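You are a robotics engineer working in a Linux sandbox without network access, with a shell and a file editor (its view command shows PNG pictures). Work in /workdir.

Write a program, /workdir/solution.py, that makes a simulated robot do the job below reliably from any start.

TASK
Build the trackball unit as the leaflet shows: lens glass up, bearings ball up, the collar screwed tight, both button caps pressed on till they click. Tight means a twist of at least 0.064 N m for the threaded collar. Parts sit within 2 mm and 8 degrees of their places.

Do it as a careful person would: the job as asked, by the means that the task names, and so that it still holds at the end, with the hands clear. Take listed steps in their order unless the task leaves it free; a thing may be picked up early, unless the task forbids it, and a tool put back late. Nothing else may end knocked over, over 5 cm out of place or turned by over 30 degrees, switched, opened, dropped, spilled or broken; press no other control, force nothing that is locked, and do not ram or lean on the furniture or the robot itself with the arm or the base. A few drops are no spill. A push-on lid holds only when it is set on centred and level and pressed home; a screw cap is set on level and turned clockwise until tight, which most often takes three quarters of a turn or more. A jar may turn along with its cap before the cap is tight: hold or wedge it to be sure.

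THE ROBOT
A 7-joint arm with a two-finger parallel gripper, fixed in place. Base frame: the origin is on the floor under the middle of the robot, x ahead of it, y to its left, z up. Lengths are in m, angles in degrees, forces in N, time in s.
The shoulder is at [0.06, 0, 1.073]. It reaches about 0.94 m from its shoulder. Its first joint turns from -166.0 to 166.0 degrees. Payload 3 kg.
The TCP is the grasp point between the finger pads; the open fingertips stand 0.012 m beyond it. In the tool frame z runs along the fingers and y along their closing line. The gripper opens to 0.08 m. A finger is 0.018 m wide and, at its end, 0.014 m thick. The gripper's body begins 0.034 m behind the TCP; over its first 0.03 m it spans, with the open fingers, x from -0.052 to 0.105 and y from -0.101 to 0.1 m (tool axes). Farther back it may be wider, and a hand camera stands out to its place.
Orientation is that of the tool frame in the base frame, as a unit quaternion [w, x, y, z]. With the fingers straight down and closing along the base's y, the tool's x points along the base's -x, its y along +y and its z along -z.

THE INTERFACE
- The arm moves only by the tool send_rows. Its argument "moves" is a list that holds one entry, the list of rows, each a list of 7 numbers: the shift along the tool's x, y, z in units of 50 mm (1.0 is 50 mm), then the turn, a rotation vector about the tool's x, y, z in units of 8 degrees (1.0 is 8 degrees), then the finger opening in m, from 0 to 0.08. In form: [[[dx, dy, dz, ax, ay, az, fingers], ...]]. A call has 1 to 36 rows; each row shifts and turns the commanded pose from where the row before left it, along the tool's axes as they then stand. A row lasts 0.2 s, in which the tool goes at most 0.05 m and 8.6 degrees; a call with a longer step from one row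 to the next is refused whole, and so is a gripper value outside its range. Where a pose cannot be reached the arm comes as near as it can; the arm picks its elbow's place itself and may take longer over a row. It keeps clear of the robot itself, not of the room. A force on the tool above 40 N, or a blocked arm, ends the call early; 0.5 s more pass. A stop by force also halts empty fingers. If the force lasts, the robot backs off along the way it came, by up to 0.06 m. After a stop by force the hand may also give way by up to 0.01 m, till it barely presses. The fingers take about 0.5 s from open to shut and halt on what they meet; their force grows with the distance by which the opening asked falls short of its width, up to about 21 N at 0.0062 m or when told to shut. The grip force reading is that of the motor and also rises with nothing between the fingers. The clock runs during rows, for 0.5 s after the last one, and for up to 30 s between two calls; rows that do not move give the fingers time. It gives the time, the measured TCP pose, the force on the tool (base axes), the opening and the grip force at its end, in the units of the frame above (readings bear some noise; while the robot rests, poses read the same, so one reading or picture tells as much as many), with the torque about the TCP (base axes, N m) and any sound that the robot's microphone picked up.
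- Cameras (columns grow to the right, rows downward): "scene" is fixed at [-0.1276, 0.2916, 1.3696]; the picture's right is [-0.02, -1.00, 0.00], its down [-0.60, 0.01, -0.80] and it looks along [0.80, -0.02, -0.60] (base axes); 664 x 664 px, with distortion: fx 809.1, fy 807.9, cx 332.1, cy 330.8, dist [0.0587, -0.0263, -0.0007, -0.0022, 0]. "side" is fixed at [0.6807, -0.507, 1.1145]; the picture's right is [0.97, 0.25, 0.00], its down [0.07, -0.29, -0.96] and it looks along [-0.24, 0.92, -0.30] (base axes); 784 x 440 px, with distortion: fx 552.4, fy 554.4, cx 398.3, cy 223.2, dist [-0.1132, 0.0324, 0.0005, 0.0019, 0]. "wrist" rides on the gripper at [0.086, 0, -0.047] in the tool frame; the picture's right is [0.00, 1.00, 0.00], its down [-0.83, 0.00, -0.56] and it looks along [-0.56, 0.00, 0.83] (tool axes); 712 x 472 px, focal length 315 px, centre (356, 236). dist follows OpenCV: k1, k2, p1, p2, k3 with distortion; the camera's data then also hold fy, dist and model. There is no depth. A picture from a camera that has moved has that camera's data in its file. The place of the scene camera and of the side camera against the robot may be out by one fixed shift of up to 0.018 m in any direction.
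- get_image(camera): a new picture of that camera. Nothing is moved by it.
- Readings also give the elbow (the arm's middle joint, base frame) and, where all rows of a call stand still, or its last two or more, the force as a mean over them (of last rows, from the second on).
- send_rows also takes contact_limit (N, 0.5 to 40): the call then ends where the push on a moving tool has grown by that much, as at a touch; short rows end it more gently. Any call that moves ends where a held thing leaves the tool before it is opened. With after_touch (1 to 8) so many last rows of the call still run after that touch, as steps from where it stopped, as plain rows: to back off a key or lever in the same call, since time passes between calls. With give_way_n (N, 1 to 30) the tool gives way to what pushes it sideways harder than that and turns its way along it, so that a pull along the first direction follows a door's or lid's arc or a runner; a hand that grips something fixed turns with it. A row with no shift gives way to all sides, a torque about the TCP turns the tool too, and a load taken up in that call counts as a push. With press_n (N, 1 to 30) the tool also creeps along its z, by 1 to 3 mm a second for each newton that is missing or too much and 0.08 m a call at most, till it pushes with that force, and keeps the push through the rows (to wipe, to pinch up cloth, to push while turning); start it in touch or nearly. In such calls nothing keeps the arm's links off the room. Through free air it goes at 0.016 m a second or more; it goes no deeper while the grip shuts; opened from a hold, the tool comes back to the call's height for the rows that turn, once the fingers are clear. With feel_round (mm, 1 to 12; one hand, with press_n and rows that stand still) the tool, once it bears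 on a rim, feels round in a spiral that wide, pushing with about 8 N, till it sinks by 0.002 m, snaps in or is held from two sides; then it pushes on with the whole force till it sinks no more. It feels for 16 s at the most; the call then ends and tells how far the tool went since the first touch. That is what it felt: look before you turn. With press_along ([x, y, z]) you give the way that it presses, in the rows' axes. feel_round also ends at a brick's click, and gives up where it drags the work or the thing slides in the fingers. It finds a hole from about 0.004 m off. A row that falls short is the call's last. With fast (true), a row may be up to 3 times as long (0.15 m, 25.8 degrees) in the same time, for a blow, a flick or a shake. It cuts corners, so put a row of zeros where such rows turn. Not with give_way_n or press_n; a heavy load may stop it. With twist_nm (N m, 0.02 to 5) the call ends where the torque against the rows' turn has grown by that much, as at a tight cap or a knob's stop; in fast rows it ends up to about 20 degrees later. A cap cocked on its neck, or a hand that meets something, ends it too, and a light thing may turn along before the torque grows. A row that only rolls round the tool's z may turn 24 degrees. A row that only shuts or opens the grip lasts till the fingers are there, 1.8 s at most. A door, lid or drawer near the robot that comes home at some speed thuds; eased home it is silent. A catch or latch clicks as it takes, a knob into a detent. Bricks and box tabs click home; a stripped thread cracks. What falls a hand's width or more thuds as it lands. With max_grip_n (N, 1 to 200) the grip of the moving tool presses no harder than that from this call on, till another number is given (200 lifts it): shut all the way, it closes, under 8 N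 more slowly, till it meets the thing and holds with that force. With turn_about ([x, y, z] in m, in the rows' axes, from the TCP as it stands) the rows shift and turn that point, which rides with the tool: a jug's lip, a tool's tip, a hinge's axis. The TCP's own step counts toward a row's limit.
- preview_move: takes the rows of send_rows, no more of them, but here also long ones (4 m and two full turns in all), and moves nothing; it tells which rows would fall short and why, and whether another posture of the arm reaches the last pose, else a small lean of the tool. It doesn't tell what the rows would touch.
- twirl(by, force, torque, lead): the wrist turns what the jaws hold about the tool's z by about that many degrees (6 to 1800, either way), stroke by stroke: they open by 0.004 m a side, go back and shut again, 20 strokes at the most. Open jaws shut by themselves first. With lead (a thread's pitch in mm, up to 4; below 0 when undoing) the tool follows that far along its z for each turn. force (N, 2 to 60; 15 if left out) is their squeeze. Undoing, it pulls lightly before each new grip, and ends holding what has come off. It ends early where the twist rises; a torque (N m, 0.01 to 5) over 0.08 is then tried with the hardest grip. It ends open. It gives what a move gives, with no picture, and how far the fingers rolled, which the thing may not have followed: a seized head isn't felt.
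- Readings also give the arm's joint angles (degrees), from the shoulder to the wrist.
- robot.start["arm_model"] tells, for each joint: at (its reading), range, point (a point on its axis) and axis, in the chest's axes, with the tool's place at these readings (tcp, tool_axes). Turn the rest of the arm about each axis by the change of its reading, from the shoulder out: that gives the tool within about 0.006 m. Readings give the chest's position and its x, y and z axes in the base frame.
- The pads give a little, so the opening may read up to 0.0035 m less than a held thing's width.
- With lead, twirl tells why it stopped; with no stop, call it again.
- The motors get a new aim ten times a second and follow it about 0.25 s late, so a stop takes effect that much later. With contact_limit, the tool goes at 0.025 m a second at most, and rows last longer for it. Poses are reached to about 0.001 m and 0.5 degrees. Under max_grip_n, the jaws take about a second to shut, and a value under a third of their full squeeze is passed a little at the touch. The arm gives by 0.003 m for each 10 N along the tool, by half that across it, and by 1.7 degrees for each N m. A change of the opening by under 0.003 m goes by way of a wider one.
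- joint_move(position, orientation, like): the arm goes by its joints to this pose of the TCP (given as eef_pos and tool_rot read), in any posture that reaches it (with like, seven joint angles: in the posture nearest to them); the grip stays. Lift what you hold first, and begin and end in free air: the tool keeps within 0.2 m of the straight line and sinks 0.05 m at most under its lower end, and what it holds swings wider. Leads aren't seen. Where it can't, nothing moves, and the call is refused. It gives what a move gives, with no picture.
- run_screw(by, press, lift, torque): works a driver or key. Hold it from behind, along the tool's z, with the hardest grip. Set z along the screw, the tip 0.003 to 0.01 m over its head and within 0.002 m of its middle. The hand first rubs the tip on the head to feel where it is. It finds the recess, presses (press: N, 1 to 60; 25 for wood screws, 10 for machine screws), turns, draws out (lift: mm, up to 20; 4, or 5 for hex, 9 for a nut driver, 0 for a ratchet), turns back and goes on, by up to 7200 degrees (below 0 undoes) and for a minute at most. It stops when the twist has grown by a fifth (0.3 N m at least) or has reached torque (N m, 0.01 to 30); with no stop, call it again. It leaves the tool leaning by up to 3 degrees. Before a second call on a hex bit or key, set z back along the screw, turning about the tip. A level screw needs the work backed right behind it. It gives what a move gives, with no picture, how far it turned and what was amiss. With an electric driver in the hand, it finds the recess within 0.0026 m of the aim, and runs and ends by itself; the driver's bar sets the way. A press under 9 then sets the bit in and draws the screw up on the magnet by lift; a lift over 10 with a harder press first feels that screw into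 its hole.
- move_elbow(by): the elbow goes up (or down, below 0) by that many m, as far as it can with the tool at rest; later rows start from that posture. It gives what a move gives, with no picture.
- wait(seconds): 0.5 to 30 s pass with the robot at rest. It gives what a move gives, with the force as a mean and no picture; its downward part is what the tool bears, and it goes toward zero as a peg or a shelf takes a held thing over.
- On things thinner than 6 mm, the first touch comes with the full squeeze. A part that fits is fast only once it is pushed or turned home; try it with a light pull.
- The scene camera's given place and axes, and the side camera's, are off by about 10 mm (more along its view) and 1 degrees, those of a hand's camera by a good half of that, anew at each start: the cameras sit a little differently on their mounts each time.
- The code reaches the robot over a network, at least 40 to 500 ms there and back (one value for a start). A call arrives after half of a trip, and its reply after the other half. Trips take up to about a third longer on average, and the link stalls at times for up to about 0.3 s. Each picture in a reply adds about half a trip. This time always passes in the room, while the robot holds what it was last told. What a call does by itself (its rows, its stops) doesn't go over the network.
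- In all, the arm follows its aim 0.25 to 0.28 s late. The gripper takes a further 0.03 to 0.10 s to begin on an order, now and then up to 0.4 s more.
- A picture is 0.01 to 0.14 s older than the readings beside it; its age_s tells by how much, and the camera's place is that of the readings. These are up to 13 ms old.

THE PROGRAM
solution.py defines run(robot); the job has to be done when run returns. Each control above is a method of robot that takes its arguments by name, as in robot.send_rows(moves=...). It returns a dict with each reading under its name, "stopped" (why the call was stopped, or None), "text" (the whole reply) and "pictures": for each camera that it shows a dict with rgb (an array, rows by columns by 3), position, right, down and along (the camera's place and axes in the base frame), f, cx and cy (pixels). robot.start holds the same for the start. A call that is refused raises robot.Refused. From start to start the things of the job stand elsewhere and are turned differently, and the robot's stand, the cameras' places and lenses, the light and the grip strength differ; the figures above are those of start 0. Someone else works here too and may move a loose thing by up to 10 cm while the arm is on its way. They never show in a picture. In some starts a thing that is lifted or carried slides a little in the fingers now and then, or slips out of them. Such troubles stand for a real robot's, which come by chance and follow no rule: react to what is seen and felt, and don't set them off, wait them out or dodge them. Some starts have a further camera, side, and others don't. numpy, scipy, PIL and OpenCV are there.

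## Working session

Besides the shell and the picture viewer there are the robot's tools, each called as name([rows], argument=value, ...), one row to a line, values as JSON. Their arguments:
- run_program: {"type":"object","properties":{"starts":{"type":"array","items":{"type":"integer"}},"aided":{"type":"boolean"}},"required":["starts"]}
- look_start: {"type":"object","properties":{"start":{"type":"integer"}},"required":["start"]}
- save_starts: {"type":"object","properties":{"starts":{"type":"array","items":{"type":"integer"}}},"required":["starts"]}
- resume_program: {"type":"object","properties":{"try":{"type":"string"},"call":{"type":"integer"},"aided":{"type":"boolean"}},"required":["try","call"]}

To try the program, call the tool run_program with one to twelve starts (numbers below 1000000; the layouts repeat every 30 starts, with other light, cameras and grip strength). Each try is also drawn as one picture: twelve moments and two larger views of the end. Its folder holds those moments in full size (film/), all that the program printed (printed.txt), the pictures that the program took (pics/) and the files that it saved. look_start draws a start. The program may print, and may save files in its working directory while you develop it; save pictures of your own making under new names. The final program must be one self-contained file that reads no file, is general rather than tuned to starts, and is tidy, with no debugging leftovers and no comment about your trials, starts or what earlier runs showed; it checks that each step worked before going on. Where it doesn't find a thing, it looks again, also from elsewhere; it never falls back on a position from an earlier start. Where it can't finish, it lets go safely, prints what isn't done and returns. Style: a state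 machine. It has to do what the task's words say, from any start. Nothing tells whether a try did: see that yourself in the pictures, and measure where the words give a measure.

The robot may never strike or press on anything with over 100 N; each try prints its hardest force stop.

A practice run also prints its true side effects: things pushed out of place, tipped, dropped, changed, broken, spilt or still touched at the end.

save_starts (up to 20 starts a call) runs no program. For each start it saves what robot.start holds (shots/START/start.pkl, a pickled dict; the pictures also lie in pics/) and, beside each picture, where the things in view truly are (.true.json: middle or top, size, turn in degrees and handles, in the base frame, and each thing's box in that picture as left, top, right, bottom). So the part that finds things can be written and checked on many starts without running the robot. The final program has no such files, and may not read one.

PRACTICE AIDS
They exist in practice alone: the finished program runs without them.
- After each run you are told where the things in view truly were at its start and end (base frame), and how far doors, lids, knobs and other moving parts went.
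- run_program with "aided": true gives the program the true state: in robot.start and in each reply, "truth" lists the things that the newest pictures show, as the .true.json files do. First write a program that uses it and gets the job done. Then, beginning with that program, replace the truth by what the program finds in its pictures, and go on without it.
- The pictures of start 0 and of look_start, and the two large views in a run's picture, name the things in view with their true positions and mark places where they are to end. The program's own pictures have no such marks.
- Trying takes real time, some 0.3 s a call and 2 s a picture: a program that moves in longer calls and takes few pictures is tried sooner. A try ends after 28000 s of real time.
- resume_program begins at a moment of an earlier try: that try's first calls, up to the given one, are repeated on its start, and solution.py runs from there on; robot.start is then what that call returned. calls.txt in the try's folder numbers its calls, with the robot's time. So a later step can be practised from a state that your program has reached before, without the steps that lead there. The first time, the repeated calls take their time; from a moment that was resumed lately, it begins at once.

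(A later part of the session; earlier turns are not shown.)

```bash
cd /workdir; cat tmp/dev.py tmp/sub.py tmp/lg.sh tmp/judge.py tmp/t24.py tmp/t16.py tmp/v.py; ls runs; df -h . | tail -1; nproc
```

```text
import glob,pickle,sys,time
for _f in sorted(glob.glob('/workdir/src/[0-9]*.py')): exec(compile(open(_f).read(),_f,'exec'))
np.set_printoptions(precision=2,suppress=True,linewidth=200)
def load(run,mount=None):
    L=pickle.load(open(f'/workdir/runs/{run}/log.pkl','rb')); m=Optics() if mount is None else mount
    V=[View(l['pic'],m,l.get('opening',80)) for l in L]
    T={}
    for l in L:
        for t in l['truth'] or []: T[(t['name'],tuple(t['centre']))]=t
    return L,V,m,list(T.values())
SURVEYS=[f.split('/')[3] for f in sorted(glob.glob('/workdir/runs/01[45]_*/log.pkl'))]
def draw(view,things,crop=None,size=480,fingers=False):
    im=view.rgb[:,:,::-1].copy()
    if crop is None: A=np.array([[1.,0,0],[0,1,0]]); out=im
    else:
        c=view.project(things[0].middle); k=size/2/crop; A=np.array([[k,0,size/2-k*c[0]],[0,k,size/2-k*c[1]]]); out=cv2.warpAffine(im,A,(size,size),flags=cv2.INTER_CUBIC)
    B=[t.at(b) for t in things for b,_ in t.kind.outline]
    if fingers: B+=[b@view.tool_axes.T+view.tcp for b in finger_bodies(view.opening)]
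    for b in B:
        for u in view.project(silhouette(view,b,2.5)[0]):
            u=A@[*u,1]
            if abs(u).max()<3000: cv2.circle(out,tuple((u*16).astype(int)),14,(255,0,255),-1,cv2.LINE_AA,4)
    return out
def sheet(ims,n,name='a'):
    ims=list(ims)
    while len(ims)%n: ims.append(ims[0]*0)
    cv2.imwrite(f'/workdir/tmp/{name}.png',np.vstack([np.hstack(ims[i:i+n]) for i in range(0,len(ims),n)]))
CALL0=0
exec(open('/workdir/src/dev_tail.py').read())
def pics(run):
    L=pickle.load(open(glob.glob(f'/workdir/runs/{run}*/log.pkl')[0],'rb'))['pics']; out={}
    for l in L:
        rgb=cv2.imdecode(np.frombuffer(l['png'],np.uint8),1)[:,:,::-1]
        v=View(dict(l['pic'],rgb=rgb),Optics(l['mount'].copy(),l['table_colour']),l['opening']); v.tag=l['tag']; v.truth=l['truth']; v.world,v.load=_loads(l['known']); out[l['call']]=v
    return out
def crop(v,at,half=60,size=360,things=(),label=''):
    im=v.rgb[:,:,::-1].copy(); c=v.project(np.array(at,float)); k=size/2/half; A=np.array([[k,0,size/2-k*c[0]],[0,k,size/2-k*c[1]]]); out=cv2.warpAffine(im,A,(size,size),flags=cv2.INTER_CUBIC)
    for b in [t.at(b) for t in things for b,_ in t.kind.outline]:
        for u in v.project(silhouette(v,b,2.5)[0]):
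            u=A@[*u,1]
            if abs(u).max()<3000: cv2.circle(out,tuple((u*16).astype(int)),12,(255,0,255),-1,cv2.LINE_AA,4)
    cv2.putText(out,label,(4,16),0,.55,(0,0,255),2); return out
def sub(p,a,b):
    p='/workdir/src/'+p; s=open(p).read(); assert s.count(a)==1,(p,a,s.count(a)); open(p,'w').write(s.replace(a,b))
def between(p,a,b,new):
    p='/workdir/src/'+p; s=open(p).read(); i=s.index(a); j=s.index(b,i+1) if b else len(s); open(p,'w').write(s[:i]+new+s[j:])
#!/bin/bash
# lg.sh RUN [pattern to drop]
for f in /workdir/runs/$1*/dev.log; do echo "== $f"; grep -v -E "${2:->>|refit| take |   down|check_load|release.* foot|stroke.*None| found | feet }" $f | sed -E 's/, / /g; s/stopped in row ([0-9]+): /r\1 /; s/; the commanded pose.*//; s/ [a-z_]+:/ /; s/r[0-9]+ (the torque|it sank).*//' | cut -c1-150; done
# judge.py RUN: true end state in the foot's frame, from the last aided picture
exec(open('/workdir/tmp/dev.py').read())
for d in sorted(glob.glob(f'/workdir/runs/{sys.argv[1]}*')):
    log=open(d+'/dev.log').read().split('\n'); tr=[l for l in log if 'TROUBLE' in l]
    pk=[l for l in log if ' peck ' in l]
    print(d[14:],log[-2][:60],'| pecks',len(pk),'| troubles',len(tr))
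# in-hand check against the truth
exec(open('/workdir/tmp/dev.py').read())
NM={'board':'board','carrier':'carrier','lens':'lens','bearing':'ball bearing','ball':'red ball','collar':'collar','orange cap':'cap','white cap':'cap'}
class A: width=10
H=object.__new__(Hand); H.arm=A(); notes=[]; H.note=lambda *a: notes.append(a)
stat={}
for d in sorted(glob.glob(f'/workdir/runs/{sys.argv[1]}*')):
    if d.endswith('023_start77'): continue
    P=pics(d.split('/')[-1])
    for c,v in P.items():
        if not v.load or v.tag.split(':')[0] not in ('insert','put_aside','pick'): continue
        k=v.load.kind; T=[t for t in v.truth or [] if NM.get(k.name,'xx') in t['name']]
        if not T: continue
        t=min(T,key=lambda t:np.linalg.norm(np.array(t['centre'])*1000-v.tcp)); tc=(np.array(t['centre'])*1000-v.tcp)@v.tool_axes
        if np.linalg.norm(tc)>30: continue
        H.load=v.load; ok=H.check_load(v)
        mid=lambda l: l.at(UP*(2.35 if k is BOARD else k.height/2))
        e0=mid(v.load)-tc; e1=mid(H.load)-tc; t0=v.load.carried(v.tcp,v.tool_axes).tilt; t1=H.load.carried(v.tcp,v.tool_axes).tilt
        stat.setdefault(k.name,[]).append([*e1,notes[-1][1]])
        if max(np.linalg.norm(e0),np.linalg.norm(e1))>2 or not ok or (k is not BALL and max(abs(t1-t['tilt']),abs(t0-t['tilt']))>7):
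            print(d[-2:],c,v.tag[:16],'before',e0.round(1),'after',e1.round(1),f'tilt {t0:.0f}>{t1:.0f}/{t["tilt"]} s {notes[-1][1]:.2f} {notes[-1][2]:.2f}','' if ok else 'NOT OK','WRONG' if np.linalg.norm(e1)>2 or k is not BALL and abs(t1-t['tilt'])>7 else '')
for k,a in stat.items(): a=np.array(a); print(k,len(a),'median',np.median(a,0),'mad',1.5*np.median(abs(a-np.median(a,0)),0))
# replays every find_part of the runs; prints what it makes of the target against the truth
exec(open('/workdir/tmp/dev.py').read())
import copy
NM={'board':'board','carrier':'carrier','lens':'lens','bearing':'ball bearing','ball':'red ball','collar':'collar','orange cap':'cap','white cap':'cap'}
only=sys.argv[2:] 
for d in sorted(glob.glob(f'/workdir/runs/{sys.argv[1]}*')):
    P=pics(d.split('/')[-1]); groups=[]; out=[]
    for c,v in P.items():
        if v.tag.startswith('find_part'):
            key=(v.tag,[tuple(t.p) for t in v.world.loose])
            if groups and groups[-1][0]==key and c-groups[-1][1][-1]<=4: groups[-1][1].append(c)
            else: groups.append((key,[c]))
    for _,cs in groups:
        V=[P[c] for c in cs]; w=V[0].world; kind=STEPS[len(w.fitted)].kind
        if only and kind.name not in only: continue
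        thing=min(w.parts(kind),key=lambda t:(t.tilt>10,flat(t.p-w.foot.p)))
        seen=[n for n in w.update(V) if n.kind is kind and flat(n.middle-thing.middle)<25]
        T=[t for v in V for t in v.truth if NM[kind.name] in t['name']]
        if not T: out.append(f'{cs[0]}:{kind.name} notruth'); continue
        t=min(T,key=lambda t:flat(np.array(t['centre'])*1000-thing.middle))
        if not seen: out.append(f'[{cs[0]} {kind.name} NONE true tilt {t["tilt"]} d {flat(np.array(t["centre"])*1000-thing.middle):.0f}]'); continue
        e=np.linalg.norm(seen[0].middle-np.array(t['centre'])*1000); bad=e>1.7 or abs(seen[0].tilt-t['tilt'])>6
        out.append(f'[{cs[0]} {kind.name} e {e:.1f} tilt {seen[0].tilt:.0f}/{t["tilt"]} s {seen[0].score:.2f}{" BAD" if bad else ""}]' if bad or t['tilt']>5 else f'{kind.name[:3]}{seen[0].score*100:.0f}')
    print(d[-2:],' '.join(out),flush=True)
# v.py RUN calls [half]: crops round the TCP, or whole pictures with half=0
exec(open('/workdir/tmp/dev.py').read())
P=pics(sys.argv[1]); half=int(sys.argv[3]) if sys.argv[3:] else 70; ims=[]
for c in map(int,sys.argv[2].split(',')):
    c=min(P,key=lambda k:abs(k-c)); v=P[c]
    if half: ims.append(crop(v,v.tcp+v.tool_axes[:,2]*16,half,things=[v.load.carried(v.tcp,v.tool_axes)] if v.load else [],label=f'{c} {v.tag}'))
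    else:
        im=v.rgb[:,:,::-1].copy(); cv2.putText(im,f'{c} {v.tag}',(4,16),0,.55,(0,0,255),2); ims.append(im)
sheet(ims,min(len(ims),4 if half else 2))
003_start0
004_start0
005_start0
006_start0
007_start0
008_start0
009_start0
010_start0
011_start0
012_start0
013_start0
014_start31
014_start32
015_start30
015_start33
015_start34
015_start35
015_start36
015_start37
015_start38
015_start39
015_start40
015_start41
015_start42
015_start43
016_start0
017_start0
018_start0
018_start31
019_start0
019_start31
020_start61
020_start62
020_start65
020_start71
021_start61
021_start63
021_start64
021_start66
021_start67
021_start68
021_start69
021_start70
021_start72
021_start73
021_start74
021_start75
022_start74
023_start76
023_start77
023_start78
023_start79
023_start80
023_start81
023_start82
023_start83
023_start84
023_start85
023_start86
023_start87
025_start85
/dev/vda        252G  3.8G   78G   5% /
2
```

```bash
cd /workdir; grep -h -i -E "reach|short|joint" runs/02[0-3]*/calls.log | sed -E 's/.*\] [0-9.]+ [0-9.]+ \[//' | sed -E 's/[0-9.]+/N/g' | sort | uniq -c | sort -rn | head -20; grep -c -i "out of reach" runs/02[0-3]*/calls.log; cat tmp/x5.py; cat runs/025_start85/printed.txt | head -40
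```

```text
     32 'out of reach, approached as far as the arm can: row N (row N: joint N at its end (N is at the shoulder); short by N m and N degrees)']
     15 'out of reach, approached as far as the arm can: row N (row N: joint N, N at its end (N is at the shoulder); short by N m and N degrees)']
      1 "out of reach, approached as far as the arm can: row N (row N: the arm can't take that pose from this posture; short by N m and N degrees)"]
runs/020_start61/calls.log:0
runs/020_start62/calls.log:0
runs/020_start65/calls.log:0
runs/020_start71/calls.log:0
runs/021_start61/calls.log:0
runs/021_start63/calls.log:0
runs/021_start64/calls.log:0
runs/021_start66/calls.log:2
runs/021_start67/calls.log:0
runs/021_start68/calls.log:0
runs/021_start69/calls.log:0
runs/021_start70/calls.log:0
runs/021_start72/calls.log:0
runs/021_start73/calls.log:0
runs/021_start74/calls.log:0
runs/021_start75/calls.log:0
runs/023_start76/calls.log:0
runs/023_start77/calls.log:0
runs/023_start78/calls.log:0
runs/023_start79/calls.log:0
runs/023_start80/calls.log:0
runs/023_start81/calls.log:0
runs/023_start82/calls.log:0
runs/023_start83/calls.log:0
runs/023_start84/calls.log:0
runs/023_start85/calls.log:46
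runs/023_start86/calls.log:0
runs/023_start87/calls.log:0
def run(robot):
    arm = Arm(robot); rng = np.random.default_rng(0)
    def show(tag): print(tag, arm.p.round(), 'az', round(azimuth(arm.p)), 'yaw', round(arm.aim.yaw - azimuth(arm.p)), np.round(arm.reply['joint angles']).tolist(), 'elbow z', arm.reply['elbow'][2], [l[:90] for l in arm.reply['text'].split('\n') if 'reach' in l or 'elbow went' in l])
    def tour(n):
        for k in range(n):
            az = 45 + rng.uniform(-40, 40); r = rng.choice([430, 480, 480, 560])
            arm.move(Pose(around_robot(r, az, 930), az + rng.choice([-105, -60, 0, 60, 120, 195]), rng.choice([0, 20, 35])), rest=1)
            if k % 3 == 2: show(k)
    tour(30)
    arm.move(Pose(around_robot(560, 45, 950), 45, 0), rest=1); show('home')
    try:
        arm.reply = robot.move_elbow(by=0.2); show('elbow'); print(arm.reply['text'][-400:])
    except robot.Refused as e: print('refused', e)
    tour(15)
    arm.move(Pose(around_robot(560, 45, 950), 45, 0), rest=1); show('home')
    try:
        arm.reply = robot.joint_move(position=arm.reply['eef_pos'], orientation=arm.reply['tool_rot'], like=[45, 10, 0, 120, 0, 55, 0]); show('joint'); print(arm.reply['text'][-400:])
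    except robot.Refused as e: print('refused', e)
2 [160. 469. 930.] az 78 yaw 60 [74.0, 13.0, 13.0, 124.0, -31.0, 71.0, -33.0] elbow z 1.3624 []
5 [615.  73. 930.] az 7 yaw 120 [35.0, 12.0, -23.0, 131.0, -54.0, 34.0, -70.0] elbow z 1.3692 []
8 [486.  53. 929.] az 7 yaw -105 [18.0, -6.0, -11.0, 150.0, -2.0, 36.0, 106.0] elbow z 1.3968 []
11 [341. 484. 932.] az 60 yaw 195 [-20.0, 40.0, 76.0, 132.0, -65.0, 33.0, -153.0] elbow z 1.3021 []
14 [476. 238. 930.] az 30 yaw 0 [-12.0, 27.0, 45.0, 112.0, -15.0, 85.0, 13.0] elbow z 1.331 []
17 [466. 254. 930.] az 32 yaw 120 [-23.0, -1.0, 58.0, 145.0, -34.0, 30.0, -89.0] elbow z 1.3906 []
20 [240. 445. 930.] az 68 yaw -60 [1.0, 23.0, 60.0, 126.0, 8.0, 64.0, 50.0] elbow z 1.3471 []
23 [572. 222. 931.] az 23 yaw 120 [-40.0, 30.0, 66.0, 123.0, -36.0, 50.0, -95.0] elbow z 1.3295 []
26 [350. 477. 931.] az 59 yaw -60 [11.0, 31.0, 44.0, 108.0, 8.0, 69.0, 52.0] elbow z 1.3125 []
29 [132. 474. 930.] az 81 yaw -60 [20.0, 11.0, 57.0, 133.0, 9.0, 53.0, 50.0] elbow z 1.3751 []
home [455. 395. 951.] az 45 yaw 0 [2.0, 14.0, 44.0, 124.0, -14.0, 46.0, 10.0] elbow z 1.3632 []
elbow [455. 395. 951.] az 45 yaw 0 [2.0, 14.0, 44.0, 124.0, -14.0, 46.0, 10.0] elbow z 1.3632 ['out of reach, approached as far as the arm can: row 1']
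47, 0.3949, 0.9512]
tool_rot: [0.002, -0.381, 0.925, 0.001]
wrist_force: [0.2, 0.3, -0.8]
wrist_torque: [0.0, 0.01, 0.01]
grip_width: 0.0801
finger_force: 0.2
joint angles: [2.1, 14.4, 43.9, 123.9, -13.9, 46.3, 9.9]
elbow: [0.1945, 0.0646, 1.3632]
out of reach, approached as far as the arm can: row 1
chest position: [-0.0, 0.0, 1.073]
chest axes: [[1.0, 0.0, 0.0], [0.0, 1.0, 0.0], [0.0, 0.0, 1.0]]
2 [258. 437. 931.] az 66 yaw 0 [16.0, 16.0, 52.0, 125.0, -13.0, 66.0, 10.0] elbow z 1.3607 []
5 [600. 135. 932.] az 14 yaw -105 [-17.0, 14.0, 24.0, 127.0, 44.0, 44.0, 64.0] elbow z 1.3592 []
8 [129. 476. 931.] az 82 yaw -105 [22.0, 1.0, 56.0, 142.0, 31.0, 37.0, 77.0] elbow z 1.3866 []
11 [167. 549. 930.] az 79 yaw 195 [8.0, 45.0, 77.0, 121.0, -52.0, 60.0, -160.0] elbow z 1.2844 []
14 [339. 387. 930.] az 54 yaw -105 [-12.0, 4.0, 58.0, 142.0, 50.0, 43.0, 58.0] elbow z 1.3866 []
home [454. 393. 951.] az 45 yaw 0 [-9.0, 18.0, 55.0, 124.0, -20.0, 47.0, 14.0] elbow z 1.3602 []
joint [455. 393. 951.] az 45 yaw 0 [48.0, 10.0, -3.0, 125.0, 1.0, 45.0, -0.0] elbow z 1.3693 []
time_s: 238.4
eef_pos: [0.4546, 0.3927, 0.9507]
tool_rot: [0.003, -0.379, 0.926, 0.001]
wrist_force: [0.2, 0.7, -0.6]
wrist_torque: [0.0, -0.02, -0.01]
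grip_width: 0.0801
finger_force: 0.1
joint angles: [47.7, 10.2, -2.8, 124.6, 0.7, 44.9, -0.1]
elbow: [0.1548, 0.1001, 1.3693]
chest position: [-0.0, 0.0, 1.073]
```

```bash
cd /workdir; for f in runs/02[013]*/dev.log; do echo -n "${f:5:11}: "; grep TROUBLE $f | head -5 | sed -E 's/TROUBLE //; s/the //g' | cut -c1-60 | tr '\n' '|'; tail -1 $f | sed -E 's/ .*END//'; done
```

```text
020_start61: 41 examine_foot:board0 foot is not where it was|386 pick:orange cap8 orange cap is not where it was|442 insert:orange cap8 orange cap does not go in|476 release:orange cap8 orange cap is not seen to sit right|508 real=1195
020_start62: 64 insert:carrier1 stopped in row 9: held thing left tool; c|366 release:white cap9 white cap is not seen to sit right|374 real=869
020_start65: 289 pick:orange cap8 orange cap is not where it was|353 real=837
020_start71: 328 release:white cap9 white cap is not seen to sit right|336 real=844
021_start61: 92 pick:carrier1 carrier is not where it was|417 real=792
021_start63: 337 real=631
021_start64: 330 real=607
021_start66: 85 pick:lens2 stopped in row 4: force on tool changed by as |105 pick:lens2 lens is not where it was|132 pick:lens2 lens is not where it was|235 real=449
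021_start67: 354 real=642
021_start68: 342 real=674
021_start69: 39 insert:board0 stopped in row 6: held thing left tool; com|42 put_aside:board0 board has left fingers|59 pick:board0 board is not where it was|82 insert:board0 board is askew in fingers|107 pick:board0 fingers did not get board|165 real=449
021_start70: 82 pick:lens2 lens is not where it was|384 real=784
021_start72: 57 insert:board0 foot is not where it was|385 real=666
021_start73: 38 insert:board0 stopped in row 12: held thing left tool; co|41 put_aside:board0 board has left fingers|63 insert:board0 board is askew in fingers|380 real=689
021_start74: 175 pick:bearing4 stopped in row 8: held thing left tool; co|345 insert:bearing4 bearing does not go in|635 insert:white cap9 stopped in row 17: held thing left too|668 real=1265
021_start75: 197 pick:bearing5 stopped in row 12: held thing left tool; c|220 insert:bearing5 stopped in row 17: held thing left tool;|333 real=557
023_start76: 341 real=854
023_start77: 180 insert:carrier1 carrier does not go in|309 insert:carrier1 carrier does not go in|335 insert:carrier1 stopped in row 11: held thing left tool;|467 insert:carrier1 carrier does not go in|599 insert:carrier1 carrier does not go in|1591 real=2980
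023_start78: 179 insert:bearing4 stopped in row 10: held thing left tool;|284 pick:bearing5 bearing cannot be gripped where it is|478 real=1077
023_start79: 347 real=857
023_start80: 340 real=880
023_start81: 303 real=755
023_start82: 346 real=846
023_start83: 176 insert:bearing4 bearing is askew in fingers|437 real=986
023_start84: 356 real=997
023_start85: 210 insert:bearing3 bearing is askew in fingers|302 insert:bearing3 stopped in row 4: force on tool changed |373 insert:bearing3 stopped in row 4: force on tool changed |402 insert:bearing3 bearing is askew in fingers|430 insert:bearing3 stopped in row 5: force on tool changed |657 real=1382
023_start86: 359 real=899
023_start87: 377 real=869
```

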